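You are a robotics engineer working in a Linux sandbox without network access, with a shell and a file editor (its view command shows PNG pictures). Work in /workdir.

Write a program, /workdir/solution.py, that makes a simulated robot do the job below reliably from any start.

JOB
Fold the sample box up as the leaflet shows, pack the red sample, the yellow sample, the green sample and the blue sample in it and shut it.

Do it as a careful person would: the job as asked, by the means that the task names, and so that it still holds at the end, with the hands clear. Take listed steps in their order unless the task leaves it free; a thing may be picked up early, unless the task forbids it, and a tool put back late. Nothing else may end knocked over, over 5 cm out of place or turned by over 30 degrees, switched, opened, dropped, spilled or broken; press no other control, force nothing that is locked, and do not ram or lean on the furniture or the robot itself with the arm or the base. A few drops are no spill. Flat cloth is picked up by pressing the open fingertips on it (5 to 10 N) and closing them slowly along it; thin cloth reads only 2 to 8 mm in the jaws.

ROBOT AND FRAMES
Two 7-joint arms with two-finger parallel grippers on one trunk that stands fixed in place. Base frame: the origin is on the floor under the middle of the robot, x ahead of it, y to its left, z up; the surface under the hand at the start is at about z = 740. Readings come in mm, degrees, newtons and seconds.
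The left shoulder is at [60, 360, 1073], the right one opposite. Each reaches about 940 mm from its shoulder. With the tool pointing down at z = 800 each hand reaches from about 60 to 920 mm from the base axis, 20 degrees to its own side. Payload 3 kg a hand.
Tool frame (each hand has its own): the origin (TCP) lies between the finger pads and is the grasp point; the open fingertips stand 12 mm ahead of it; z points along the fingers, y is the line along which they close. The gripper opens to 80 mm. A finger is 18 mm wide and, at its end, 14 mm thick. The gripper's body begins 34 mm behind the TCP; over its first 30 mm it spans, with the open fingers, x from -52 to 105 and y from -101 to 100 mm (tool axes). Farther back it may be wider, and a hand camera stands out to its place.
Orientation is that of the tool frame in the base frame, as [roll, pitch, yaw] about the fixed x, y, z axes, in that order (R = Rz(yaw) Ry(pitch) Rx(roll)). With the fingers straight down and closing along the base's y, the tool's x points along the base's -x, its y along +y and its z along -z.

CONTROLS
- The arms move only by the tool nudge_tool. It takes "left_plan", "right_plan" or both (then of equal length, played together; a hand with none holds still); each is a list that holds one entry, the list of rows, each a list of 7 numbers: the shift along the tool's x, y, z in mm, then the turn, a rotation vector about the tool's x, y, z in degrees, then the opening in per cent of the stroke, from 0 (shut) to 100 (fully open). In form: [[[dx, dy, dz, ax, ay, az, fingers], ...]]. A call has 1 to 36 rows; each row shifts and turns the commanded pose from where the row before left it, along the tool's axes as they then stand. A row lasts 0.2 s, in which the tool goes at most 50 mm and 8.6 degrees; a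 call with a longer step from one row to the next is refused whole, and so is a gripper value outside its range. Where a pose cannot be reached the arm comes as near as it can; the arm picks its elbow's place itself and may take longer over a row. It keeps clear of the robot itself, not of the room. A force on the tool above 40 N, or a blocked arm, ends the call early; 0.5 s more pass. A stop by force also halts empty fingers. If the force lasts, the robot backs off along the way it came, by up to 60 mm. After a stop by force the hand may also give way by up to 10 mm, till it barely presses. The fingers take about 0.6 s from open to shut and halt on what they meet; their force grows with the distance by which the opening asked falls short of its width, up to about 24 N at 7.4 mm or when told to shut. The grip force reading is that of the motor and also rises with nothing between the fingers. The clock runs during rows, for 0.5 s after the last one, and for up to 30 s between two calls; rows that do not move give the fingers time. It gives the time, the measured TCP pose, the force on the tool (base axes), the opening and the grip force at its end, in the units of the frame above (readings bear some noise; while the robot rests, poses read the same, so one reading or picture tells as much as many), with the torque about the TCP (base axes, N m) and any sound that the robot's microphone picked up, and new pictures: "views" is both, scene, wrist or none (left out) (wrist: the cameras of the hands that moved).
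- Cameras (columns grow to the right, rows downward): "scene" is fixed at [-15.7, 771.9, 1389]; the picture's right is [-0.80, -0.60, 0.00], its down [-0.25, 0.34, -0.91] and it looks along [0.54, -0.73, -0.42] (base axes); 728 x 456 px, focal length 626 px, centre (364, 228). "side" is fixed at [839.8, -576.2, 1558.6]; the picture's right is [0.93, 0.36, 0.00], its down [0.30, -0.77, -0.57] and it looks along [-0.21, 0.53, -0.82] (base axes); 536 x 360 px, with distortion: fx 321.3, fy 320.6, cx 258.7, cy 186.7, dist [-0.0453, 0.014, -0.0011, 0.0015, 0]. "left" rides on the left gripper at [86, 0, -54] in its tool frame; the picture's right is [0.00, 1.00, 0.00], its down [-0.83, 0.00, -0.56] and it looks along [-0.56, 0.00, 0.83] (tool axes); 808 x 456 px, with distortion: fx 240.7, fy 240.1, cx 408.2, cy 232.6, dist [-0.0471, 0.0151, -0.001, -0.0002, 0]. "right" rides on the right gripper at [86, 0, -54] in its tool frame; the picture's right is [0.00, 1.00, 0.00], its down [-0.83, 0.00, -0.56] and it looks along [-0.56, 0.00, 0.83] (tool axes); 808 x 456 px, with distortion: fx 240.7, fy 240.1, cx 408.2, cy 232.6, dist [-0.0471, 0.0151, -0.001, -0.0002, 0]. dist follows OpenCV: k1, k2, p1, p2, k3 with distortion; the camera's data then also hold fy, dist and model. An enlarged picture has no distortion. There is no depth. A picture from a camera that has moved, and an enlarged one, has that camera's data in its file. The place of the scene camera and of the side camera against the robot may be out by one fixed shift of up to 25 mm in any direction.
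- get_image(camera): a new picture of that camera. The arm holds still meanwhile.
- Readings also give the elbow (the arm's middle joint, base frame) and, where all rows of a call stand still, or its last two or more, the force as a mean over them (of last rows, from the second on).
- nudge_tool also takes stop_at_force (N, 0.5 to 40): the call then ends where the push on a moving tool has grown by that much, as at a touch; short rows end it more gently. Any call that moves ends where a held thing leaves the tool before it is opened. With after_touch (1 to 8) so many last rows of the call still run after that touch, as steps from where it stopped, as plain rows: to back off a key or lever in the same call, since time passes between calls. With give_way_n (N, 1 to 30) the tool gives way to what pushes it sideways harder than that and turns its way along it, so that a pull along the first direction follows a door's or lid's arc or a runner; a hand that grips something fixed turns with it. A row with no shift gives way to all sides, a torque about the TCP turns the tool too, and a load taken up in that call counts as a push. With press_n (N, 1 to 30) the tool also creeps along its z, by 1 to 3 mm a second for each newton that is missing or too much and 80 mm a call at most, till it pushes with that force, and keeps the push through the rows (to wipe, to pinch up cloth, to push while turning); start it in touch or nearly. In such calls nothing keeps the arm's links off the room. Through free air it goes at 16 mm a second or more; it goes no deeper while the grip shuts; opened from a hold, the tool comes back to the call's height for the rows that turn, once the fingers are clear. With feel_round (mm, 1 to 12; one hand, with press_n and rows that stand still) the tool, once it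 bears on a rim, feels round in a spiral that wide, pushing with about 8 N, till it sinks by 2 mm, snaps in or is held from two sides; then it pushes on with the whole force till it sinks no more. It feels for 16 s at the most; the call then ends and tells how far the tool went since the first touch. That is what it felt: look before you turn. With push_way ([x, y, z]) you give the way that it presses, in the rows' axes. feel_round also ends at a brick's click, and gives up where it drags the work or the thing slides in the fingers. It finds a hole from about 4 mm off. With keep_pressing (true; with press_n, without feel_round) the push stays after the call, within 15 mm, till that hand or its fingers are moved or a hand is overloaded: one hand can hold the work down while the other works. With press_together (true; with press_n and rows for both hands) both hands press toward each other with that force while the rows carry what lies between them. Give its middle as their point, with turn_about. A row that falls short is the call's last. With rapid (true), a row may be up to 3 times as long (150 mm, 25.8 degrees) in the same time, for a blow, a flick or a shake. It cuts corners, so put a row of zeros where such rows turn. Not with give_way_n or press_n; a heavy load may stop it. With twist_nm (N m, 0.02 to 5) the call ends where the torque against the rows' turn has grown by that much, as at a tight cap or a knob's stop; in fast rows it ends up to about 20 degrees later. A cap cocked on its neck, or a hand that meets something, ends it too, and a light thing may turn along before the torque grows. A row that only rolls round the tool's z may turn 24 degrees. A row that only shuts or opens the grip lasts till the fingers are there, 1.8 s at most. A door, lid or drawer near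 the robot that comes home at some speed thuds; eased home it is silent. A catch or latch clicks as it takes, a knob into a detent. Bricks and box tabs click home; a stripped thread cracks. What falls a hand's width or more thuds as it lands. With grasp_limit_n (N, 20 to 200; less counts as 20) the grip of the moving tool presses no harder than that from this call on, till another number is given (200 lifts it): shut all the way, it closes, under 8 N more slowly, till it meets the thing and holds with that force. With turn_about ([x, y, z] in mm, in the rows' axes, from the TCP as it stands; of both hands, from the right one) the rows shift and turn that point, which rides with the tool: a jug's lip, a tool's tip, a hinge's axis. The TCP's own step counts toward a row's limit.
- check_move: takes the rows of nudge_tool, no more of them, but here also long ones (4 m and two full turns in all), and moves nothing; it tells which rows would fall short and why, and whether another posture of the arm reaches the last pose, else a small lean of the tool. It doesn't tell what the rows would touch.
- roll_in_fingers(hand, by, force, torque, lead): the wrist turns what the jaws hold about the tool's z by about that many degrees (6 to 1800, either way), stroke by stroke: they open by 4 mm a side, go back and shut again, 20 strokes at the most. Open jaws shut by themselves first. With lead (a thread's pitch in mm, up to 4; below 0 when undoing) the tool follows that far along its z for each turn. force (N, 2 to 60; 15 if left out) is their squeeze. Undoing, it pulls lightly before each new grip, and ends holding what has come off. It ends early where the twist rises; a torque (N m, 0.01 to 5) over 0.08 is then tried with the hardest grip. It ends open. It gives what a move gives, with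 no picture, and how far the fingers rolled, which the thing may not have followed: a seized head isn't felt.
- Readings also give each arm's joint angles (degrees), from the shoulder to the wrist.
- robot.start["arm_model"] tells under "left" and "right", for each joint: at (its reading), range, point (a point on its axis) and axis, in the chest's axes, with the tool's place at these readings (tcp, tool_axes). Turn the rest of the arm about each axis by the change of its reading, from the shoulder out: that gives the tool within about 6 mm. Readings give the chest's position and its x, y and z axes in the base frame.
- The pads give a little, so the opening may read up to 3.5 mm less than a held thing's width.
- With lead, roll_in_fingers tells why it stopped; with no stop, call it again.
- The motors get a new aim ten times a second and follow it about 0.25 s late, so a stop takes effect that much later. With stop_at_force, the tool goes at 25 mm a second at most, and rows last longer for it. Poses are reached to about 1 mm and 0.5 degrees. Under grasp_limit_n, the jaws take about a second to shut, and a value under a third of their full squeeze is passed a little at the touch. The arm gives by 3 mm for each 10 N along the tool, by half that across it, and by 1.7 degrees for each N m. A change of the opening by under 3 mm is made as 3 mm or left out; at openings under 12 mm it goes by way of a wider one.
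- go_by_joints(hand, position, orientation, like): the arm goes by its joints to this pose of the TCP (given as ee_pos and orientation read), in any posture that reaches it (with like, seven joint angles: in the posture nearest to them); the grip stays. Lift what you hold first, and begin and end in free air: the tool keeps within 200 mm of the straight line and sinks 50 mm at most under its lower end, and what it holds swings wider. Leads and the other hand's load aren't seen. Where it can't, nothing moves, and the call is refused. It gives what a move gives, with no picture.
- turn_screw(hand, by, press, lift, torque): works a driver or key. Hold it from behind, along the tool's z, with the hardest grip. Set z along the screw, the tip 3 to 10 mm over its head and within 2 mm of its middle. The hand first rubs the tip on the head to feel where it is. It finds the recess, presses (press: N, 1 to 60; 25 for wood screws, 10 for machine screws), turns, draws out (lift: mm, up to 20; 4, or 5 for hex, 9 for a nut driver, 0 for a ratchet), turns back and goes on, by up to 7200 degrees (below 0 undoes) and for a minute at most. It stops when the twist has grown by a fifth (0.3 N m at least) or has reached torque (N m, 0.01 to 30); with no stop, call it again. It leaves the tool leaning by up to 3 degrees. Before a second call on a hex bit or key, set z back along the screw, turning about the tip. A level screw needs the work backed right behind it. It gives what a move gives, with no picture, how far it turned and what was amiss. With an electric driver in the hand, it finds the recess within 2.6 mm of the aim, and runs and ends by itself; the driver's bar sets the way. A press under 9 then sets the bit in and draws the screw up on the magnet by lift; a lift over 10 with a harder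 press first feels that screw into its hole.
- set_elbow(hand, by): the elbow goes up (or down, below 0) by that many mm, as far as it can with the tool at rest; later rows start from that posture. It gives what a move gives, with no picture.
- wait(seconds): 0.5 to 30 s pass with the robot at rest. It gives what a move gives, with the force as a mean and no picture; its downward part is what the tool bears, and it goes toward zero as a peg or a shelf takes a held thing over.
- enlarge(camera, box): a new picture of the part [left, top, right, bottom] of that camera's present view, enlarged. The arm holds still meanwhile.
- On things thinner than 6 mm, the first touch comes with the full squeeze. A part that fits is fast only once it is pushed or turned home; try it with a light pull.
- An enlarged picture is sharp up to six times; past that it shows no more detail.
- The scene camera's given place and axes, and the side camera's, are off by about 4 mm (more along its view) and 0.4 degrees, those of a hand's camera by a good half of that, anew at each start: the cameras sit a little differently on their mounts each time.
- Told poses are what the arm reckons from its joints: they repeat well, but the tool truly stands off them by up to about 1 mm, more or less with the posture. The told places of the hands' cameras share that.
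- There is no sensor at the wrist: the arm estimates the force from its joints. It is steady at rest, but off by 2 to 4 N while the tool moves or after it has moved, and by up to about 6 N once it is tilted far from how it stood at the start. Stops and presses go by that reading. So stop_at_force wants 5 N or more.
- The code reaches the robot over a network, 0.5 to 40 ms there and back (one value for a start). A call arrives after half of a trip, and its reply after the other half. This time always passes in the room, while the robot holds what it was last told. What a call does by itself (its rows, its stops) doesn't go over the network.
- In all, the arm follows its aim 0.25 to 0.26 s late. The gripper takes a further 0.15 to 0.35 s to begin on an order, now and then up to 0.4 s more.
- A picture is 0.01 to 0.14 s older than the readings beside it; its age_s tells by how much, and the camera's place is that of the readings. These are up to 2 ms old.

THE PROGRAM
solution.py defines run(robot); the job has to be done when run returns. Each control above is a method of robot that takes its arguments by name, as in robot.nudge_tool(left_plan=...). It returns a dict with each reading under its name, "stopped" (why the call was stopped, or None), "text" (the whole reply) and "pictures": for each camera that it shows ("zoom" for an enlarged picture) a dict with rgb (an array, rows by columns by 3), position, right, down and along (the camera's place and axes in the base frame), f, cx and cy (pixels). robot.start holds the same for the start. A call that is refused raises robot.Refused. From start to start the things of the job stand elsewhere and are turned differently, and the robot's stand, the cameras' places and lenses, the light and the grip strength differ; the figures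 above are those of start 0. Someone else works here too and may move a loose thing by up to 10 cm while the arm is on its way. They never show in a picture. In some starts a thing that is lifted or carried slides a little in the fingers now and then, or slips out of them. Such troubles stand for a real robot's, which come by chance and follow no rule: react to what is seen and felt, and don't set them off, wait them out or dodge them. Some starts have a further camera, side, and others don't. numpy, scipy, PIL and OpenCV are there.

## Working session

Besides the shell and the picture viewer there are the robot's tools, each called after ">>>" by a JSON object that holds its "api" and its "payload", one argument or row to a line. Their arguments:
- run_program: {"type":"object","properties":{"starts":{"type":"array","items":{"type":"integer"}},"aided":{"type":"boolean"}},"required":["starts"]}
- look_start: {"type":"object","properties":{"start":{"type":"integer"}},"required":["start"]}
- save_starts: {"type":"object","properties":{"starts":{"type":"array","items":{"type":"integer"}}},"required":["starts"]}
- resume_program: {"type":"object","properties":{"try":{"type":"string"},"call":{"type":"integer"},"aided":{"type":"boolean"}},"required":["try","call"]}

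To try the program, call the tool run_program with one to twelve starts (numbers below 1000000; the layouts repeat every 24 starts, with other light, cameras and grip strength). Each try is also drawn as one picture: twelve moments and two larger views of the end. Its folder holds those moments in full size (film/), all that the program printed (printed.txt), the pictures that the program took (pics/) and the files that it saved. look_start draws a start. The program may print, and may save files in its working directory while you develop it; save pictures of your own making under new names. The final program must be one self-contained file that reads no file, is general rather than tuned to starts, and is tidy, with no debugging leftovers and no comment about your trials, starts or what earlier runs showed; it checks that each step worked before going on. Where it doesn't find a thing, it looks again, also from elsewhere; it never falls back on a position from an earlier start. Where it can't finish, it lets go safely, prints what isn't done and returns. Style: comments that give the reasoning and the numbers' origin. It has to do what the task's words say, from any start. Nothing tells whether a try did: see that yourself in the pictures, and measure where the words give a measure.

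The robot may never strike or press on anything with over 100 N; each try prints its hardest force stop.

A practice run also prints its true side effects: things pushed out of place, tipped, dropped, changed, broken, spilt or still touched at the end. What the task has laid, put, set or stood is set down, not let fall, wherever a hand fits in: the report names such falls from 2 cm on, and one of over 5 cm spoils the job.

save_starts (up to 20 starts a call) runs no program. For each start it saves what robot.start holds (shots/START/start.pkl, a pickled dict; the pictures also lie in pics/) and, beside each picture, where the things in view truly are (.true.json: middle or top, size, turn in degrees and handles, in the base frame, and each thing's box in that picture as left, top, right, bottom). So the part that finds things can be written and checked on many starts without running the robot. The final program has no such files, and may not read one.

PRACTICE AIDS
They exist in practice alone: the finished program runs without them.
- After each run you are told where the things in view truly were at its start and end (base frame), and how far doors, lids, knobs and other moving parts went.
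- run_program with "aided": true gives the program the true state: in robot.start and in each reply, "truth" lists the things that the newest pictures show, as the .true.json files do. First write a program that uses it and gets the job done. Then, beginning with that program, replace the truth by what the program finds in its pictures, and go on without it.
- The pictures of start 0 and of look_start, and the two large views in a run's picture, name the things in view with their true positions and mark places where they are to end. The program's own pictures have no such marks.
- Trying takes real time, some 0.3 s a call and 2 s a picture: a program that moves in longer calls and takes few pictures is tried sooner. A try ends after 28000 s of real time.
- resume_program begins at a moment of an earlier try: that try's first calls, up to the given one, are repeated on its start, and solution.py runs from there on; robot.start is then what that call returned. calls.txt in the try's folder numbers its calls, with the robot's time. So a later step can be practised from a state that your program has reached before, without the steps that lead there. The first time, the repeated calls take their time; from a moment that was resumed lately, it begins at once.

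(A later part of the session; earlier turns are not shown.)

View /workdir/runs/091_start142/film.png

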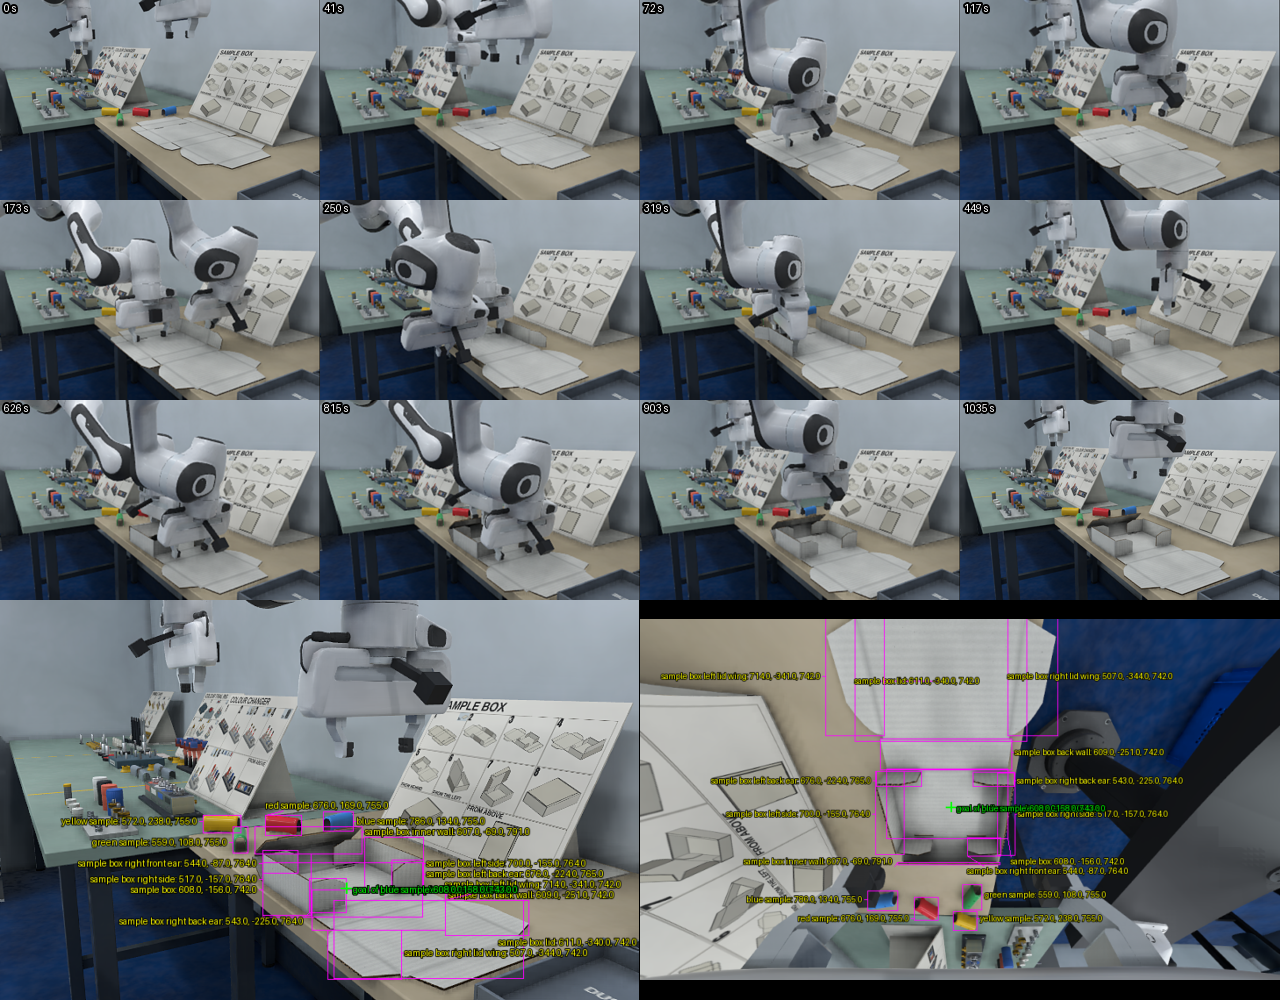

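```bash
cd /workdir; wc -l src/*; cat src/75*
```

```text
    11 src/00_head.py
    84 src/10_geometry.py
   166 src/20_box.py
    91 src/30_camera.py
   158 src/40_fit.py
   190 src/50_samples.py
    89 src/55_table.py
   261 src/60_rig.py
   262 src/65_plan.py
   161 src/70_look.py
   254 src/72_pack.py
   294 src/75_fold.py
   203 src/80_lid.py
    66 src/90_run.py
  2290 total
# ---------------------------------------------------------------------------
# Folding the tray: sides, ears, front wall
#
# A crease springs back: held for 8 s it keeps about 0.59 of the angle it was bent to,
# so each one is bent well past where it is to stand. One hand pins the card meanwhile.
# ---------------------------------------------------------------------------

SET_TIME = 8.0
# A pinning hand leans a little away from the other, which keeps the wrists apart.
# The lid is never pinned: it overhangs the table's edge and can kick back hard.
PIN = {"left": tool(-90, 8, Y), "right": tool(90, 8, -Y)}


def insist(job, what, step, done, scans, height=190):
    """Repeat a step until what is seen after it is as it should be."""
    for _ in range(6):
        if done():
            return
        try:
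            if not bring_to_work_place(job):
                step()
        except Trouble as trouble:
            print(f"{what}: {trouble}")
            let_go(job.rig)
        follow_samples(job, inspect(job.rig, scans, height))
        if job.box_is_empty() and clear_the_way(job):
            inspect(job.rig, scans, height)
    if not done():
        raise Trouble(what)


def step_off(rig, worker, height=65):
    """The working hand leaves sideways first: rising, the holder would meet its forearm."""
    rig.rise(worker, height, step=20)
    rig.shift(worker, vec(0, 110 if worker == "left" else -110, 30))
    rig.rise(OTHER[worker], 110, step=20)


def drag_blank(rig, work):
    """Fingertips grip the card better than the table does, though they creep by a sixth of the way."""
    stand_clear(rig, "left")
    hold_down(rig, "right", 0, 0, PIN["right"], newtons=12)
    rig.shift("right", 1.15 * (work.origin - rig.box.origin) @ rig.box.axes, step=8)
    rig.rise("right", 110, step=20)
    rig.box = rig.box.changed({"x": work["x"], "y": work["y"]})


def turn_blank(rig, work):
    """One hand would twist on the spot; two, set wide apart, turn the blank."""
    stand_clear(rig, "left")
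    hold_down(rig, "right", 0, -105, PIN["right"], newtons=12)
    hold_down(rig, "left", 0, 140, PIN["left"], newtons=12)
    gap = (work.origin - rig.box.origin) @ rig.box.axes
    turn = wrap(work["yaw"] - rig.box["yaw"])

    def route(hand):
        position, axes, _ = rig.aimed(hand)
        return sweep(lambda f: (rot(Z, f * turn) @ position + f * gap, rot(Z, f * turn) @ axes, None), 0, 1.1, 4)

    rig.go_both({hand: route(hand) for hand in HANDS}, step=6, turn=3)
    rig.go_both({hand: [(rig.aimed(hand)[0] + 100 * Z, None, None)] for hand in HANDS}, step=20)
    rig.box = rig.box.changed({key: work[key] for key in PLACE})


def bring_to_work_place(job):
    """Slide the empty box nearer if it is too far off to be worked on. Returns whether it was."""
    rig, work = job.rig, job.work
    if np.linalg.norm(work.origin - rig.box.origin) > 25 and job.box_is_empty():
        drag_blank(rig, work)
    elif abs(wrap(rig.box["yaw"])) > 8 and rig.box["top"] < 8:
        turn_blank(rig, work)
    else:
        return False
    return True


def slide_blank(job):
    rig, work = job.rig, job.work
    insist(job, "sliding the blank", lambda: turn_blank(rig, work),
           lambda: np.linalg.norm(work.origin - rig.box.origin) < 8 and abs(wrap(rig.box["yaw"])) < 2, {})


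def buckle_up(rig, hand, toward, radius):
    """Raise a flat panel by its cut edge, against which a fingertip stands on the table.

    No finger gets under card that lies flat, but pressed edge-on with 12 N the card
    sticks to the finger and follows it round an arc about the crease. Returns whether it
    did: a finger that has lost the edge is carried on far past the arc's end.
    """
    press = {"press_n": 12, "push_way": rig.way(hand, toward), "keep_pressing": True}
    rig.go(hand, STAY, hold=6, **press)
    start = rig.aimed(hand)[0]

    def arc(angle):
        c, s = cos_sin(angle)
        return start + radius * ((1 - c) * toward + s * Z), None, None

    rig.go(hand, *sweep(arc, 0, 63, 21), hold=10, **press)
    return (rig.at(hand) - arc(63)[0]) @ toward < 40


def raise_side(rig, s):
    name = ("side", s)
    axes = tool(90, 23, -Y)  # leaning less, the two forearms would touch

    def pusher(out, z):
        """The finger's outer face so far beyond the crease, its tip so high."""
        return vec(s * (HALF_U + out + FINGER), -55, z + 0.2) - tip_drop(axes), axes, 0

    def against(angle):
        """The fingertip's edge on the side's outer face, 33 mm from the crease."""
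        c, n = cos_sin(angle)
        return pusher(33 * c + CARD / 2 * n, CARD / 2 + 33 * n - CARD / 2 * c)

    rig.hover("right", pusher(56, 0), 110)
    hold_down(rig, "left", -5 - s * 25, 58, PIN["left"])
    glance(rig, ["right"])
    if rig.box[name] < 20:
        # Aimed a little low, the tip stands firmly on the table, or past its edge under the card.
        rig.descend("right", pusher(51, -2.5))
        if not buckle_up(rig, "right", -s * X, SIDE):
            raise Trouble("the finger has slipped off the card's edge")
        rig.shift("right", vec(s * 12, 0, 4), step=5)  # rising at once, the finger would lift the blank
        rig.hover("right", pusher(58, 0), 80)
    rig.descend("right", pusher(58, 15))
    rig.go("right", *(pusher(*p) for p in ((56, 4), (38, 4), (30, 14), (20, 24), (10, 30))),
           *sweep(against, 70, 130, 6), step=5)
    rig.go("right", *sweep(against, 130, 168, 6), step=4)
    rig.wait(SET_TIME)
    rig.go("right", *sweep(against, 168, 80, 8), pusher(25, 36), step=10)
    step_off(rig, "right")
    # Bent this far, the side drags its ears over the flat walls, which splays them.
    rig.box = rig.box.changed({name: 87, ("ear", s, 1): -20, ("ear", s, -1): -20})


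def turn_ear(rig, s, t):
    """Sweep an ear round with the edge of one pad of the open hand."""
    name = ("ear", s, t)
    hinge, sense = vec(s * HALF_U, t * EAR_V, 19), s * t
    # At the front the camera is turned away from the other hand.
    flip = 180 * (s > 0 and t > 0)
    pad = np.sign(rot(Z, sense * 60) @ (s * X) @ tool(flip - 30 * sense)[:, 1])
    corners = lattice([-FINGER_HALF, FINGER_HALF], [pad * 40, pad * (40 + FINGER)], [0])

    def against(angle):
        """The hand turns at either end, or its other finger would meet the side, and its flare the ear."""
        axes = tool(flip - sense * min(max(30, 18 - 0.6 * angle), 180 - angle))
        turn = rot(Z, sense * angle)
        along, outward = turn @ (t * Y), turn @ (s * X)
        corner = min(corners @ axes.T, key=lambda corner: corner @ outward)
        return hinge + 38 * along + CARD / 2 * outward - corner, axes, 80

    start = -52  # 20 degrees beyond the furthest that an ear is splayed
    rig.hover("right", (vec(s * 100, -60, 0), against(start)[1], 80), 110)
    hold_down(rig, "left", -s * 48 * (t > 0), 162, tool(-90, 14, Y), opening=50)
    rig.go("right", (vec(s * 100, -60, 70), None, None))
    come_over(rig, "right", against(start), 70)
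    rig.descend("right", against(start))
    # A front ear should stop short of square, to lie under the rolled wall. A back ear must not:
    # the rising back wall would jam under it. A long hold would let the side sag.
    furthest = 154 if t > 0 else 168
    rig.go("right", *sweep(against, start, furthest, 22), step=10)
    rig.wait(1)
    rig.go("right", *sweep(against, furthest, 65, 7), step=15)
    step_off(rig, "right")
    rig.box = rig.box.changed({name: 0.54 * furthest})


def inner_wall_end(front, roll):
    """The (v, z) of the inner wall's outer face at its end; its upper crease takes 3/4 of the roll."""
    angles = {"front": front, "top": 0.75 * roll, "inner": 0.25 * roll}
    return on_panel("inner", angles, (0, HALF_V + WALL + WALL_TOP + INNER, -CARD / 2))[1:]


def outer_finger(v, z, opening):
    """The left hand with the outer face of its finger on the box's side at v, its tip z high."""
    return vec(0, v + FINGER + opening / 2, z + TIP), tool(0), opening


def lift_inner_wall(rig):
    rig.hover("left", outer_finger(172, 0, 0), 110)
    hold_down(rig, "right", 0, -100, PIN["right"])
    glance(rig, ["left"])
    rig.descend("left", outer_finger(172, 0, 0))
    buckle_up(rig, "left", -Y, 47)
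    here = rig.aimed("left")[0]
    rig.go("left", (here + vec(0, 5, 15), None, None), (here + vec(0, 60, 15), None, None), step=10)
    rig.sync("left")
    rig.rise("right", 110, step=20)
    rig.box = rig.box.changed({"top": 18})


def raise_front(rig):
    """Push the front wall up by the inner wall's end, along a path on which that does not slip."""
    def against(front, roll, opening):
        v, z = inner_wall_end(front, roll)
        return outer_finger(v, max(2, z - 12), opening)

    rig.hover("left", outer_finger(174, 4, 0), 110)
    hold_down(rig, "right", 0, -58, tool(90, 6, -Y), opening=30)  # between the back ears
    glance(rig, ["left"])
    rig.descend("left", outer_finger(174, 4, 0))
    # The upper creases bend by 20 degrees before they pass enough on to the lowest one.
    # Opening the hand moves its palm away from the wall's end and from the other hand.
    front, roll = rig.box["front"], rig.box["top"] + rig.box["inner"]
    path = [(front + (72 - front) * part, max(21 + more, roll + min(more, 20)), opening) for part, more, opening in
            ((0, 7, 0), (0.15, 11, 0), (0.3, 17, 14), (0.45, 24, 26), (0.62, 29, 38), (0.83, 34, 38), (1, 34, 38))]
    rig.go("left", *(against(*p) for p in path), step=5)
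    rig.wait(5)
    rig.go("left", against(60, path[-1][1] - 5, 38), outer_finger(150, 80, 38), step=10)
    rig.rise("right", 110, step=20)
    rig.box = rig.box.changed({"front": 37, "top": max(32, roll), "inner": 1})


def fork(inner, outer, z):
    """The left hand with its pads at these v, its TCP so high."""
    return vec(0, (inner + outer) / 2, z), tool(0), outer - inner


def squeeze_front(rig):
    """Take a low hold of the rolled wall and draw its tabs along the base, till they stand over their slots."""
    for p in ((34, 76, 28), (34, 76, 25), (38, 75, 22), (44, 74, 18),
              (50, 74, 17), (56, 73.5, 17), (62, 73.5, 17), (68, 73.5, 17)):
        rig.go("left", fork(*p), step=3, hold=3)
    rig.grip("left", 0)
    # The tabs scrape along and come in slowly, till the three layers measure 9.3 mm.
    # If the jaws stall, the wall's end has caught on the pad, and opening a little frees it.
    for _ in range(25):
        width = rig.width("left")
        if width < 9.8:
            break
        rig.go("left", STAY, hold=10)
        if rig.width("left") > width - 0.15:
            rig.grip("left", width + 5)
            rig.grip("left", 0)
    # With the grip eased to 9 N the palm presses the wall's top down past the fingers.
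    rig.shift("left", -5 * Z, step=3, hold=5)
    rig.go("left", (None, None, 6), hold=8)
    rig.shift("left", -9 * Z, step=3, hold=6)
    rig.go("left", (rig.aimed("left")[0] + 12 * Z, None, 50), hold=3)
    rig.rise("left", 110, step=20)


def roll_inner_wall(rig):
    """Roll the inner wall over the ears and down inside the front wall."""
    rig.hover("left", outer_finger(150, 72, 38), 120)
    hold_down(rig, "right", 0, -108, tool(90, 12, -Y))
    glance(rig, ["left"])
    rig.descend("left", outer_finger(150, 72, 38))
    # Pressing down rather than in keeps the front wall near 80 degrees and bends the
    # upper crease. Further in, the wall would push the ears into the inner wall's way.
    path = ((110, 72), (92, 76), (75, 76), (62, 72), (54, 66), (50, 60), (48, 54), (47, 48))
    rig.go("left", *(outer_finger(v, z, 38) for v, z in path), step=5)
    # The outer finger now backs the front wall while the other bends the second crease.
    for p in ((54, 88, 58), (47, 84, 55), (45, 80, 50), (46, 77, 44), (49, 75, 38), (53, 75, 33)):
        rig.go("left", fork(*p), step=3, hold=3)
    # From here on the jaws hold the box, and would drag it from under the pinning hand.
    rig.shift("right", max(0, rig.force("right")[2] - 2) / STIFFNESS * Z, step=4)
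    rig.go("left", fork(44, 76, 32), step=3, hold=3)
    squeeze_front(rig)
    rig.rise("right", 110, step=20)
    rig.box = rig.box.changed({"front": 89.5, "top": 79, "inner": 100, **dict.fromkeys(SIDES, 90),
                               ("ear", 1, 1): 90, ("ear", -1, 1): 90})


def press_tabs_home(rig):
    """Press on the wall's top with 20 N; each tab clicks."""
    stand_clear(rig, "right")
    come_over(rig, "left", (vec(0, 68, 63), tool(0), 0), 110)
    rig.descend("left", (vec(0, 68, 63), tool(0), 0))
    rig.go("left", (vec(0, 68, 48), None, None), step=2, hold=3)
    rig.rise("left", 110, step=20)
    rig.box = rig.box.changed({"top": 87, "inner": 92})
    if not rig.clicks:  # the tabs stand beside their slots
        come_over(rig, "left", fork(30, 82, 30), 110)
        rig.descend("left", fork(30, 82, 30))
        squeeze_front(rig)


def fold_tray(job):
    rig = job.rig
    for s in (1, -1):
        insist(job, "raising a side", lambda: raise_side(rig, s), lambda: rig.box["side", s] > 78,
               {("side", s): (-2, 110), ("ear", s, 1): (-50, 10), ("ear", s, -1): (-50, 10)})
    for name in EARS:
        insist(job, "turning an ear in", lambda: turn_ear(rig, *name[1:]),
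               lambda: rig.box[name] > (70 if name[2] > 0 else 84), {name: (-50, 130)})
    insist(job, "lifting the inner wall", lambda: lift_inner_wall(rig),
           lambda: rig.box["top"] > 8, {"top": (-4, 70)})
    insist(job, "raising the front wall", lambda: raise_front(rig),
           lambda: rig.box["front"] > 25, {"front": (-2, 80), "top": (-4, 100)})
    insist(job, "rolling the inner wall in", lambda: roll_inner_wall(rig),
           lambda: rig.box["front"] > 84, {"front": (-2, 95), "top": (-4, 120)})
    insist(job, "locking the front wall", lambda: press_tabs_home(rig), lambda: rig.clicks > 0, {})
```

```bash
cd /workdir; cat src/90*; cat src/80*
```

```text
# ---------------------------------------------------------------------------
# The job
# ---------------------------------------------------------------------------

def get_ready(job):
    """Find everything, make room and slide the blank to where both arms can work on it."""
    rig = job.rig
    overview = survey(rig)
    job.table = Table(overview, rig.box)
    for name in HUES:
        if not job.see(name, overview):
            search(job, name)
    job.table.map_heights(job.samples.values())
    job.work = choose_work_place(job.table, rig.box, job.samples.values())
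    clear_the_way(job)
    slide_blank(job)
    stand_clear(rig, "right")
    rig.sink["left"] += feel_height(rig, "left", 0, 95, tool(-90))


def pack_all(job):
    """Pack the samples in their order, until one look into the box shows all four."""
    for _ in range(3):
        for name in HUES:
            pack(job, name)
        views = inspect(job.rig, LEANING, HIGH)
        for name in HUES:
            if not job.see(name, views):
                search(job, name)
        if all(job.is_packed(name) for name in HUES):
            return
    if not all(job.is_inside(name) for name in HUES):
        raise Trouble("the samples do not all stay in the box")


def shut(job):
    """Shut the lid until it is seen to stay so, within 8 degrees of level."""
    rig = job.rig
    for _ in range(4):
        try:
            shut_lid(rig)
        except Trouble as trouble:
            print(f"shutting the lid: {trouble}")
            let_go(rig)
        inspect(rig, LEANING, HIGH)
        if rig.box["back"] > 80 and rig.box["back"] + rig.box["lid"] > 172:
            return
    raise Trouble("the lid does not stay shut")


def run(robot):
    job = Job(robot)
    steps = [("finding the things", lambda: get_ready(job)),
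             ("folding the tray", lambda: fold_tray(job)),
             ("folding the lid", lambda: fold_lid(job)),
             ("packing the samples", lambda: pack_all(job)),
             ("shutting the lid", lambda: shut(job))]
    while steps:
        try:
            steps[0][1]()
        except Exception as trouble:  # whatever the cause, the hands have to let go
            print(f"Stopped at: {trouble}. Not done: {', '.join(what for what, _ in steps)}.")
            let_go(job.rig)
            return
        del steps[0]
    print("The box is folded, packed and shut.")
# ---------------------------------------------------------------------------
# The back wall and the lid with its wings and flap
# ---------------------------------------------------------------------------

HIGH = 230.0  # clears the lid when it stands up
# For the wings and the flap: a point on the crease, the way out, the way along the crease.
HEMS = {("wing", 1): (vec(LID_U, -216, 0), X, -Y), ("wing", -1): (vec(-LID_U, -216, 0), -X, -Y),
        "flap": (vec(0, FLAP_V, 0), -Y, -X)}
LEANING = {"back": (-2, 95), "lid": (-4, 100)}


def raise_back(rig, work, length):
    """Tip the tray toward the left hand, so that the right gets a finger under the lid's end.

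    length is how far that end lies from the back wall's crease.
    """
    def tipped(angle, opening=0):
        pivot, turn = vec(0, HALF_V + CARD / 2, 0), rot(X, -angle)
        return pivot + turn @ (vec(-20, 68.5, 40) - pivot), turn @ tool(0), opening

    axes, opening = tool(0, 40, -Y), 60 if rig.box["flap"] < 20 else 80

    def hook(v, z):
        """The tip of the lower pad at (v, z)."""
        return vec(20, v, z) - TIP * axes[:, 2] + opening / 2 * axes[:, 1], axes, opening

    def arc(angle, radius=length - 20):
        c, s = cos_sin(angle)
        return hook(-HALF_V - radius * c, radius * s)

    rig.hover("right", hook(-85 - length, 0), HIGH)
    come_over(rig, "left", tipped(0, 40), 110)
    rig.descend("left", tipped(0, 40))
    rig.grip("left", 0)
    if not 5 < rig.width("left") < 13:
        raise Trouble("the front wall is not in the jaws")
    # The hold serves to set the box square again, which the folding has nudged.
    rig.box = rig.box.changed({key: work[key] for key in PLACE})
    rig.go("left", tipped(0), step=6, turn=3)
    rig.hover("right", hook(-85 - length, 0), HIGH)
    rig.go("left", *sweep(tipped, 0, 15, 5), step=5, turn=3)
    rig.go("right", hook(-80 - length, 75), step=20)
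    rig.sync("right")
    under = 21 if rig.box["flap"] < 20 else 24
    hooked = 32 if rig.box["flap"] < 20 else 45
    rig.go("right", arc(under), *sweep(arc, under, hooked, 3), step=10)
    rig.go("left", *sweep(tipped, 15, 0, 5), (tipped(0)[0] - 3 * Z, None, None), step=4, turn=3)
    rig.go("right", *sweep(arc, hooked, 98, 12), step=12)
    rig.wait(SET_TIME)
    rig.go("right", *sweep(arc, 98, 37, 9), arc(37, length + 30), arc(50, length + 80), step=15)
    rig.grip("left", 50)
    rig.rise("left", 110, step=20)
    rig.box = rig.box.changed({"back": 41, "lid": 9})


def bend_in_air(rig, name):
    """Pinch a wing or the flap of the leaning lid and turn the hand about its crease."""
    hinge, outward, along = HEMS[name]
    # The fingers come 30 degrees off a wing's crease: any squarer, the arm would not reach.
    cone, aside = (90, 0) if name == "flap" else (30, FINGER_HALF)
    flip = 180 * (name == ("wing", -1))  # keeps the last joint off its end

    def pinch(back, angle, lift=0.0, opening=0):
        c, s = cos_sin(angle)
        spoke = c * outward + s * Z
        c, s = cos_sin(cone)
        behind, x = c * along + s * spoke, s * along - c * spoke
        turn, shift = unfold({"back": back})["lid"]
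        return (turn @ (hinge + 24 * spoke + lift * Z + TIP * behind - aside * x) + shift,
                turn @ np.stack([x, np.cross(x, behind), -behind], 1) @ rot(Z, flip), opening)

    rig.hover("right", pinch(35, 45, 60, 80), HIGH)
    hold_down(rig, "left", 0, 28, PIN["left"])
    # The open hand comes down half turned and a little too deep, so the lid meets its pad.
    lean = rig.box["back"] + 0.75 * rig.box["lid"] - 10
    rig.go("right", pinch(lean, 45, 60, 80), step=20)
    rig.sync("right")
    rig.go("right", pinch(lean, 45, 0, 80), step=10)
    rig.grip("right", 0)
    if not 0.5 < rig.width("right") < 6:
        raise Trouble("the card is not in the jaws")
    # By the flap, which comes last, the lid is laid down again.
    end = 0 if name == "flap" else 45
    rig.go("right", *sweep(pinch, (lean, 45), (end, 98), 8), step=12)
    rig.wait(5 if name == "flap" else 0.5)
    rig.grip("right", 50)
    rig.shift("right", -60 * rig.aimed("right")[1][:, 2], step=20)
    rig.rise("left", 110, step=20)
    rig.box = rig.box.changed({name: 50, **({"back": 6, "lid": 5} if name == "flap" else {})})


def crease_on_table(rig, name):
    """Lay a wing or the flap over onto the lid with one fingertip, the table backing the lid."""
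    hinge, outward, _ = HEMS[name]
    # A wing must keep 95 degrees to pass inside the side. The flap must keep under 90: the
    # box has no latch, and only the flap's spring against the front wall holds the lid.
    if name == "flap":
        axes, lead, furthest = tool(0), 2, 128
    else:
        axes, lead, furthest, hinge = tool(90), 5, 165, hinge + 36 * Y

    def pad(out, z):
        """The outer pad so far beyond the crease, its tip so far above it."""
        return hinge + (out - 25) * outward + (z + TIP + CARD / 2) * Z, axes, 50

    def against(angle):
        """Leading a little, since the pushed lid gives way."""
        c, s = cos_sin(angle)
        return pad(26 * c + CARD / 2 * s - lead * min(1, (180 - angle) / 60), 26 * s - CARD / 2 * c)

    rig.hover("right", pad(42, 0), 130)
    hold_down(rig, "left", 0, 28, PIN["left"])
    glance(rig, ["right"])
    # The pad takes the cut edge 10 mm above its tip, and by it draws the lid down flat.
    edge = on_panel(name, rig.box.state, hinge + FLAP * outward) - hinge
    out, z = edge @ outward, edge[2] - CARD / 2 - 10
    rig.descend("right", pad(out + 16, z))
    rig.go("right", pad(out - 3, z), *sweep(against, 80, furthest, 8), step=4)
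    rig.wait(SET_TIME)
    rig.go("right", *sweep(against, furthest, 90, 6), pad(12, 28), step=8)
    step_off(rig, "right", 100)
    rig.box = rig.box.changed({name: 0.59 * furthest})


def fold_lid(job):
    """Back wall up, wings and flap in. They set only on the table, so the wall goes up twice."""
    rig = job.rig
    work = job.work = job.work.changed({"x": np.clip(job.work["x"], *WING_REACH)})

    def leaning():
        return rig.box["back"] > 25

    insist(job, "raising the back wall", lambda: raise_back(rig, work, -FLAP_V + FLAP - HALF_V), leaning, LEANING, HIGH)
    for name in HEMS:
        insist(job, "bending a wing or the flap", lambda: bend_in_air(rig, name),
               lambda: rig.box[name] > 35, {**LEANING, name: (-4, 110)}, HIGH)
    for name, least in (("flap", 64), (("wing", 1), 91), (("wing", -1), 91)):
        insist(job, "creasing a wing or the flap", lambda: crease_on_table(rig, name),
               lambda: rig.box[name] > least, {name: (20, 130)})
    insist(job, "raising the back wall", lambda: raise_back(rig, work, -FLAP_V - HALF_V), leaning, LEANING, HIGH)


def shut_lid(rig):
    """The right hand swings the lid over while the left steadies the box, then tucks the flap in."""
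    def on_lid(back, lid, lean=30, radius=95):
        """The shut fingertips on the lid's outer face, so far from its crease."""
        axes = tool(90, lean, -Y)
        turn, shift = unfold({"back": back, "lid": lid})["lid"]
        point = turn @ vec(0, LID_V - radius, -CARD / 2) + shift
        return point - TIP * axes[:, 2] - 7.5 * abs(turn[:, 2] @ axes[:, 0]) * turn[:, 2], axes, 0

    def corner(v, z):
        """The left hand, leaning back, with its fingertips' lowest corner at (v, z)."""
        axes = tool(-90, 25, Y)
        return vec(0, v, z) - axes @ vec(-FINGER_HALF, 0, TIP), axes, 80

    def on_flap(angle):
        _, v, z = on_panel("flap", {"back": 90.5, "lid": 69, "flap": angle}, (0, FLAP_V - FLAP, -CARD / 2))
        return corner(v - 1.2, z - 2.7)

    # A lid that has been swung before is too limp to take the back wall quite up with it. The
    # fingers then start nearer its crease, to draw it along, and follow the flap further in.
    back, lid = rig.box["back"] - 5, rig.box["lid"] - 4
    radius, tucked = (85, 108) if lid > 20 else (95, 102)
    start = back, lid, np.clip(80 - 0.52 * (back + lid), 30, 60), radius
    behind, axes, _ = on_lid(*start)
    rig.hover("right", (behind + vec(0, -45, 100), axes, 0), HIGH)
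    hold_down(rig, "left", 0, 70, tool(-90, 45, Y), newtons=20, top=RIM)
    rig.go("right", (behind + vec(0, -45, 100), axes, 0), (behind + vec(0, -40, 5), axes, 0), step=20)
    rig.sync("right")
    upright = min(lid + 8, 58)
    rig.go("right", on_lid(*start), *sweep(on_lid, start, (88, upright, 30, 95), 8),
           *sweep(on_lid, (88, upright), (90.5, 58), 6), step=12)
    rig.box = rig.box.changed({"back": 48, "lid": 36})  # as it would spring back now
    # Straight up first: a finger that slid on the wall would drag the box along.
    rig.shift("left", 12 * Z, step=4)
    rig.shift("left", 40 * Y, step=10)
    try:
        rig.go("left", corner(95, 62), step=5)
        rig.go("right", on_lid(90.5, 69), step=6)
        rig.go("left", on_flap(rig.box["flap"]), *sweep(on_flap, rig.box["flap"], tucked, 5), step=3, hold=1)
        if rig.at("left")[1] > on_flap(tucked)[0][1] + 5:
            raise Trouble("the flap is not tucked in")
        for angle in (75, 81):
            rig.go("right", on_lid(90, angle), step=4, hold=1)
            if rig.force("right")[2] > 15:
                raise Trouble("the lid jams")
    except Trouble:
        # Rising under the finger, the lid would push the box away: the left hand stops that.
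        rig.go("left", corner(95, 62), corner(77, 25), step=5)
        rig.go("right", *sweep(on_lid, (90, 62, 30), (40, 28, 45), 8), step=12)
        raise
    rig.shift("left", vec(0, 30, 10), step=10)
    rig.shift("left", vec(0, 60, 60), step=20)
    # A little past level: the lid comes up again by some degrees.
    for angle in (86, 90, 93, 96):
        rig.go("right", on_lid(90, angle), step=4, hold=1)
        if rig.force("right")[2] > 12:
            break
    rig.wait(SET_TIME)
    rig.go("right", on_lid(90, 88), on_lid(90, 80), step=2)
    rig.shift("right", vec(0, -50, 80), step=10)
    rig.box = rig.box.changed({"back": 88, "lid": 93, "flap": 86})
```

```bash
cd /workdir; cat src/60*; cat src/20*
```

```text
# ---------------------------------------------------------------------------
# Moving the arms
#
# A waypoint is (position, axes, opening in mm) in the box frame; None keeps a part
# as it is. The two arms reckon their places up to 3 mm apart, so the right arm sets
# the frame and the left one gets an offset.
# ---------------------------------------------------------------------------

HANDS = ("left", "right")
OTHER = {"left": "right", "right": "left"}
SHOULDER = {"left": vec(60, 360, 1073), "right": vec(60, -360, 1073)}
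YAW_MIDDLE = {"left": -88, "right": 68}  # the last joint turns 165 degrees either way of this
TIP = 12.0          # fingertips ahead of the TCP
FINGER = 13.2       # a fingertip's thickness
FINGER_HALF = 8.75  # half its width
STIFFNESS = 2.3     # N for each mm that the aim lies under a surface
STAY = (None, None, None)


class Slipped(Trouble):
    """What the hand carried has left it."""


class OutOfReach(Trouble):
    """The arm has ended well short of its aim."""


def lean_and_yaw(hand, axes):
    """Split an orientation into a lean (rotation vector) and a yaw within the wrist's range."""
    back = -axes[:, 2]
    across = np.cross(Z, back)
    size = np.linalg.norm(across)
    lean = across / size * np.arctan2(size, back[2]) if size > 1e-9 else np.zeros(3)
    upright = Rotation.from_rotvec(-lean).as_matrix() @ axes @ DOWN
    yaw = np.degrees(np.arctan2(upright[1, 0], upright[0, 0]))
    return lean, YAW_MIDDLE[hand] + wrap(yaw - YAW_MIDDLE[hand])


def rows_needed(hand, start, end, step, turn):
    (lean0, yaw0), (lean1, yaw1) = lean_and_yaw(hand, start[1]), lean_and_yaw(hand, end[1])
    angle = np.degrees(np.linalg.norm(lean1 - lean0)) + abs(yaw1 - yaw0)
    return int(max(1, np.ceil(np.linalg.norm(end[0] - start[0]) / step), np.ceil(angle / turn)))


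def between(hand, start, end, count):
    """Poses from start to end; the yaw goes the way that stays within the wrist's range."""
    (lean0, yaw0), (lean1, yaw1) = lean_and_yaw(hand, start[1]), lean_and_yaw(hand, end[1])
    return [(start[0] + (end[0] - start[0]) * f,
             Rotation.from_rotvec(lean0 + (lean1 - lean0) * f).as_matrix() @ tool(yaw0 + (yaw1 - yaw0) * f),
             end[2]) for f in np.arange(1, count + 1) / count]


def as_rows(start, poses):
    return [[float(n) for n in (*(a[1].T @ (b[0] - a[0])),
                                *Rotation.from_matrix(a[1].T @ b[1]).as_rotvec(degrees=True), b[2] / 0.8)]
            for a, b in zip([start] + poses, poses)]


def tip_drop(axes):
    """From the TCP to the lowest line of the fingertips, for a hand that leans edgewise."""
    return axes @ vec(-7.5 * np.clip(axes[2, 0] * 50, -1, 1), 0, TIP)


class Rig:
    def __init__(self, robot):
        self.robot = robot
        self.reading = robot.start
        self.box = Box({})
        self.mount = {hand: np.zeros(8) for hand in HANDS}
        self.sink = {hand: 0.0 for hand in HANDS}  # how much too high each arm reckons itself
        self.aim = {hand: (*self.told(hand), float(np.clip(self.width(hand), 0, 80))) for hand in HANDS}
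        self.clicks = 0

    # -- readings --

    def note(self, reply):
        if "left_ee_pos" in reply:
            self.reading = reply
        self.clicks += sum(line.count("click") for line in reply["text"].splitlines()
                           if line.startswith("heard"))
        return reply

    def told(self, hand):
        return (vec(*self.reading[hand + "_ee_pos"]),
                Rotation.from_euler("xyz", self.reading[hand + "_orientation"], degrees=True).as_matrix())

    def offset(self, hand):
        return vec(*self.mount[hand][6:], -self.sink[hand])

    def at(self, hand):
        """The measured TCP in the box frame."""
        return self.box.from_base(self.told(hand)[0] + self.offset(hand))

    def aimed(self, hand):
        """The commanded waypoint."""
        position, axes, opening = self.aim[hand]
        return self.box.from_base(position + self.offset(hand)), self.box.axes.T @ axes, opening

    def width(self, hand):
        return self.reading[hand + "_width"]

    def force(self, hand):
        return self.box.axes.T @ vec(*self.reading[hand + "_ft_force"])

    def local(self, position, axes, opening=None):
        """A waypoint from a pose in the base frame."""
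        return self.box.from_base(position), self.box.axes.T @ axes, opening

    def view(self, hand):
        picture = self.note(self.robot.get_image(camera=hand))["pictures"][hand]
        own, other = ((self.told(h)[0] + self.offset(h), self.told(h)[1], self.width(h))
                      for h in (hand, OTHER[hand]))
        return View(picture, self.mount[hand], own, other)

    def wait(self, seconds):
        self.note(self.robot.wait(seconds=seconds))

    # -- motion --

    def sync(self, hand):
        """Count further rows from where the hand really is, which cancels its lag."""
        self.aim[hand] = (*self.told(hand), self.aim[hand][2])

    def resolve(self, hand, waypoint, last):
        position, axes, opening = waypoint
        return (last[0] if position is None else self.box.to_base(position) - self.offset(hand),
                last[1] if axes is None else self.box.axes @ axes,
                last[2] if opening is None else float(opening))

    def paths(self, routes, step, turn):
        """One pose for each row; hands that move together reach their waypoints together."""
        paths = {hand: [self.aim[hand]] for hand in routes}
        for waypoints in zip(*routes.values()):
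            ends = {h: self.resolve(h, w, paths[h][-1]) for h, w in zip(routes, waypoints)}
            count = max(rows_needed(h, paths[h][-1], ends[h], step, turn) for h in routes)
            for hand in routes:
                paths[hand] += between(hand, paths[hand][-1], ends[hand], count)
        return {hand: path[1:] for hand, path in paths.items()}

    def go_both(self, routes, step=40, turn=8, hold=0, carrying=False, **options):
        """Move through waypoints at step mm a row, then stand for hold rows.

        Returns whether a touch asked for with stop_at_force has ended the move.
        """
        paths = {h: path + path[-1:] * hold for h, path in self.paths(routes, step, turn).items()}
        resumed = 0
        while all(paths.values()):
            plans = {h + "_plan": [as_rows(self.aim[h], path[:36])] for h, path in paths.items()}
            reply = self.note(self.robot.nudge_tool(**plans, **options))
            stopped, done = reply["stopped"], 36
            fell_short = "short by" in reply["text"]
            for hand, path in paths.items():
                self.aim[hand] = path[:36][-1]
                position, axes = self.told(hand)
                off = np.linalg.norm(position - self.aim[hand][0])
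                twisted = np.degrees(Rotation.from_matrix(axes.T @ self.aim[hand][1]).magnitude())
                # Under the 40 N that stop it, the arm gives by 17 mm at most.
                if stopped or fell_short or off > 25 or "press_n" in options:
                    self.sync(hand)
                if fell_short and not stopped and (off > 12 or twisted > 4):
                    raise OutOfReach(f"the {hand} hand cannot reach its place")
            if stopped and "left the tool" in stopped:
                if carrying:
                    raise Slipped(stopped)
                # Card that slides off a finger is reported like a lost load: carry on.
                resumed += 1
                row = re.search(r"row (\d+)", stopped)
                done = int(row.group(1)) - 1 if row else 0
                if resumed > 8:
                    raise Trouble(stopped)
            elif stopped and "stop_at_force" in options and "its limit" not in stopped:
                return True
            elif stopped:
                raise Trouble(stopped)
            paths = {hand: path[done:] for hand, path in paths.items()}
        return False

    def unwind(self, hand):
        """With the upper arm upright, joints 1 and 3 share an axis and drift against each other
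        from move to move, till the elbow swings in toward the other arm. Turn them back."""
        joints = self.reading[hand + "_joint angles"]
        if abs(joints[0]) > 30 and joints[1] < 25:
            with suppress(self.robot.Refused):
                self.note(self.robot.go_by_joints(
                    hand=hand, position=self.reading[hand + "_ee_pos"],
                    orientation=self.reading[hand + "_orientation"],
                    like=[0, 0, wrap(joints[0] + joints[2]), joints[3], 0, *joints[5:]]))
                self.sync(hand)

    def elbow_out(self, hand):
        """Each forearm bulges by 85 mm toward the other; an elbow swung outward turns that away."""
        line = unit(wrist_centre(hand, *self.told(hand)) - SHOULDER[hand])
        upper = vec(*self.reading[hand + "_elbow"]) - SHOULDER[hand]
        radius = upper - line * (upper @ line)
        swing, side = (33, 1) if hand == "left" else (20, -1)
        drop = radius[2] - np.linalg.norm(radius) * np.hypot(*line[:2]) * cos_sin(swing)[0]
        if drop > 3 and side * radius @ np.cross(Z, line) > 0:
            with suppress(self.robot.Refused):
                self.note(self.robot.set_elbow(hand=hand, by=-float(drop)))

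    def reaches(self, hand, route):
        """Whether the robot says that the hand can follow this route."""
        rows = as_rows(self.aim[hand], self.paths({hand: route}, 200, 45)[hand])
        return "would fall short" not in self.robot.check_move(**{hand + "_plan": [rows]})["text"]

    def go(self, hand, *waypoints, **options):
        return self.go_both({hand: waypoints}, **options)

    def shift(self, hand, by, **options):
        return self.go(hand, (self.aimed(hand)[0] + by, None, None), **options)

    def grip(self, hand, opening, **options):
        self.go(hand, (None, None, opening), hold=3, **options)

    def rise(self, hand, height, **options):
        """Straight up, so that no finger drags over the card; a stretched arm goes as far as it can."""
        with suppress(OutOfReach):
            self.shift(hand, max(0.0, height - self.aimed(hand)[0][2]) * Z, **options)

    def hover(self, hand, waypoint, height, **options):
        """Up, then across to stand over a waypoint."""
        here, (position, axes, opening) = self.aimed(hand)[0], waypoint
        height = max(height, position[2])
        over = (vec(*position[:2], height), axes, opening)
        try:
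            self.go(hand, (vec(*here[:2], max(height, here[2])), None, None), over, **options)
        except OutOfReach:  # what it lost on the way up, it makes good here
            self.go(hand, over, **options)

    def descend(self, hand, waypoint):
        """Down onto a waypoint, feeling the last of the way: a sample may have come to lie there."""
        position, axes, opening = waypoint
        above = min(self.aimed(hand)[0][2], max(position[2] + 15, SAMPLE_HEIGHT + 2 * TIP))
        self.go(hand, (vec(*position[:2], above), axes, opening), step=25)
        self.sync(hand)
        # Meeting the table at 25 mm/s is a blow of 40 N, so the last 6 mm go slowly.
        last = sweep(lambda height: (position + height * Z, axes, opening), 7.5, 0, 5)
        if self.go(hand, *last, step=5, stop_at_force=10) and self.at(hand)[2] > position[2] + 5:
            raise Trouble(f"something lies under the {hand} hand")

    def way(self, hand, direction):
        return [float(n) for n in self.aimed(hand)[1].T @ unit(direction)]


def let_go(rig, carrier=None):
    """Set down and release what is held, then lift both hands together, which keeps the arms apart."""
    for hand in HANDS:
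        rig.sync(hand)
        width = rig.width(hand)
        with suppress(Trouble):
            if hand == carrier:
                if rig.aim[hand][2] == 0 and width > SAMPLE_WIDTH - 9:
                    rig.go(hand, (vec(*rig.at(hand)[:2], TIP), None, None), step=5, stop_at_force=6)
                rig.grip(hand, min(80, width + 8))
            elif 1 < width < 45:  # folded card springs open in the jaws and would hang on
                rig.grip(hand, width + 30)
    lift = np.clip(150 - min(rig.at(hand)[2] for hand in HANDS), 30, 140)
    for move in (vec(0, 0, lift), vec(0, 60, 0)):
        with suppress(Trouble):
            rig.go_both({hand: [(rig.aimed(hand)[0] + move * vec(1, side, 1), None, None)]
                         for hand, side in zip(HANDS, (1, -1))}, step=15)
# ---------------------------------------------------------------------------
# The box: a tree of flat panels joined by creases
#
# Box frame: origin on the table under the middle of the base, u along the long
# walls (away from the robot), v toward the front wall, z up. All lengths are
# those of the flat blank, measured in straightened pictures of it.
# ---------------------------------------------------------------------------

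CARD = 3.0        # thickness; the creases lie in its middle
HALF_U = 91.5     # creases of the sides
HALF_V = 71.5     # creases of the front and back wall
EAR_V = 68.5      # creases of the ears
WALL = 45.5       # height of the front and back wall, crease to crease
SIDE = 44.6       # a side, crease to edge
WALL_TOP = 6.0    # the strip over which the inner wall rolls
INNER = 43.2      # the inner wall without its tabs
LID_V = -117.2    # crease of the lid
FLAP_V = -249.7   # crease of the lid's flap
LID_U = 87.5      # creases of the lid's wings
FLAP = 37.0       # the flap, crease to edge
RIM = 48.5        # height of the locked front wall


class Panel:
    def __init__(self, parent, hinge, outward, *outlines):
        self.parent = parent
        self.hinge = vec(*hinge, 0)
        self.axis = np.cross(vec(*outward, 0), Z)
        self.solids = [Solid(o, -CARD / 2, CARD / 2) for o in outlines]


def both_halves(*points):
    return list(points) + [(-u, v) for u, v in reversed(points)]


def make_panels():
    top = HALF_V + WALL
    inner = top + WALL_TOP
    end = inner + INNER
    tabs = [[(s * 32.7, end), (s * 67.5, end), (s * 65.5, end + 3.1), (s * 34.7, end + 3.1)]
            for s in (-1, 1)]
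    panels = {
        "base": Panel(None, (0, 0), (0, 1), both_halves((HALF_U, -HALF_V), (HALF_U, HALF_V))),
        "front": Panel("base", (0, HALF_V), (0, 1), both_halves((92.6, HALF_V), (92.6, top))),
        "top": Panel("front", (0, top), (0, 1), both_halves((88.4, top), (88.4, inner))),
        "inner": Panel("top", (0, inner), (0, 1), both_halves((88.4, inner), (85.4, end)), *tabs),
        "back": Panel("base", (0, -HALF_V), (0, -1), both_halves((HALF_U, -HALF_V), (HALF_U, LID_V))),
        "lid": Panel("back", (0, LID_V), (0, -1), both_halves((LID_U, LID_V), (LID_U, FLAP_V))),
        "flap": Panel("lid", (0, FLAP_V), (0, -1), both_halves((81.9, FLAP_V), (70.6, FLAP_V - FLAP))),
    }
    wing = [(87.5, -122.8), (94.1, -124.2), (101.6, -128.9), (109.4, -137.6),
            (116.7, -148.8), (124.1, -163.4), (124.1, -228.6), (87.5, -242.6)]
    for s in (-1, 1):
        u0, u1 = s * HALF_U, s * (HALF_U + SIDE)
        panels["side", s] = Panel("base", (u0, 0), (s, 0),
                                  [(u0, -EAR_V), (u1, -EAR_V), (u1, EAR_V), (u0, EAR_V)])
        for t, tip in ((1, 127.0), (-1, 120.5)):
            ear = [(94.4, EAR_V), (134.2, EAR_V), (134.2, tip - 20), (124.2, tip), (94.4, tip)]
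            panels["ear", s, t] = Panel(("side", s), (0, t * EAR_V), (0, t),
                                        [(s * u, t * v) for u, v in ear])
        panels["wing", s] = Panel("lid", (s * LID_U, 0), (s, 0), [(s * u, v) for u, v in wing])
    return panels


PANELS = make_panels()
SIDES = [("side", s) for s in (-1, 1)]
EARS = [("ear", s, t) for t in (-1, 1) for s in (-1, 1)]
WINGS = [("wing", s) for s in (-1, 1)]


def unfold(angles):
    """Where each panel lies in the box frame: {name: (rotation, shift)}."""
    frames = {None: (np.eye(3), vec(0, 0, CARD / 2))}
    for name, panel in PANELS.items():
        turn, shift = frames[panel.parent]
        own = rot(panel.axis, angles.get(name, 0.0))
        frames[name] = turn @ own, shift + turn @ (panel.hinge - own @ panel.hinge)
    del frames[None]
    return frames


def on_panel(name, angles, point):
    turn, shift = unfold(angles)[name]
    return turn @ vec(*point) + shift


def in_blank(points):
    return np.any([s.holds(points) for p in PANELS.values() for s in p.solids], 0)


def make_rims(spacing=4.0):
    """Points on the box's edges: panel, point, direction along the edge, face.

    A cut edge has points on both faces (+1, -1), with the card to the left of the
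    direction as seen from that face. A crease has them on its axis (face 0), once in
    each direction, since either side of it may turn out to be the box's outline.
    """
    rims = []
    for index, panel in enumerate(PANELS.values()):
        for solid in panel.solids:
            corners = np.c_[solid.outline, np.zeros(len(solid.outline))]
            for k, (a, b) in enumerate(zip(corners, np.roll(corners, -1, 0)), 2):
                count = max(1, int(np.linalg.norm(b - a) / spacing))
                points = a + (np.arange(count)[:, None] + 0.5) / count * (b - a)
                cut = ~in_blank(points + solid.normals[k])
                solid.cut[k] = cut.mean() > 0.5
                hinged = panel.parent and np.linalg.norm(np.cross(a + b - 2 * panel.hinge, panel.axis)) < 0.1
                for s in (1, -1):
                    rims += [(index, p + s * CARD / 2 * Z, s * unit(b - a), s) for p in points[cut]]
                    rims += [(index, p, s * unit(b - a), 0) for p in points[~cut] if hinged]
    return [np.array(column) for column in zip(*rims)]


RIM_PANEL, RIM_POINT, RIM_ALONG, RIM_FACE = make_rims()


def rims_carried_by(creases):
    """Which rim points move when one of these creases turns."""
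    carried = set(creases)
    for name, panel in PANELS.items():
        if panel.parent in carried:
            carried.add(name)
    return np.array([name in carried for name in PANELS])[RIM_PANEL]


class Box:
    """What is known of the box: x, y, z, yaw of its frame and every crease's angle."""

    def __init__(self, state):
        self.state = dict(state)

    def __getitem__(self, key):
        return self.state.get(key, 0.0)

    def changed(self, changes):
        return Box({**self.state, **changes})

    @property
    def axes(self):
        return rot(Z, self["yaw"])

    @property
    def origin(self):
        return vec(self["x"], self["y"], self["z"])

    def to_base(self, points):
        return np.asarray(points, float) @ self.axes.T + self.origin

    def from_base(self, points):
        return (np.asarray(points, float) - self.origin) @ self.axes

    def frames(self):
        axes = self.axes
        return {name: (axes @ turn, axes @ shift + self.origin)
                for name, (turn, shift) in unfold(self.state).items()}

    def rims(self, which):
        """Base-frame points, edge directions and face normals of these rim points."""
        turns, shifts = (np.array(c)[RIM_PANEL[which]] for c in zip(*self.frames().values()))
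        return (np.einsum("nij,nj->ni", turns, RIM_POINT[which]) + shifts,
                np.einsum("nij,nj->ni", turns, RIM_ALONG[which]),
                turns[:, :, 2] * RIM_FACE[which, None])

    def solids(self):
        return [(solid, *frame, name) for name, frame in self.frames().items()
                for solid in PANELS[name].solids]
```

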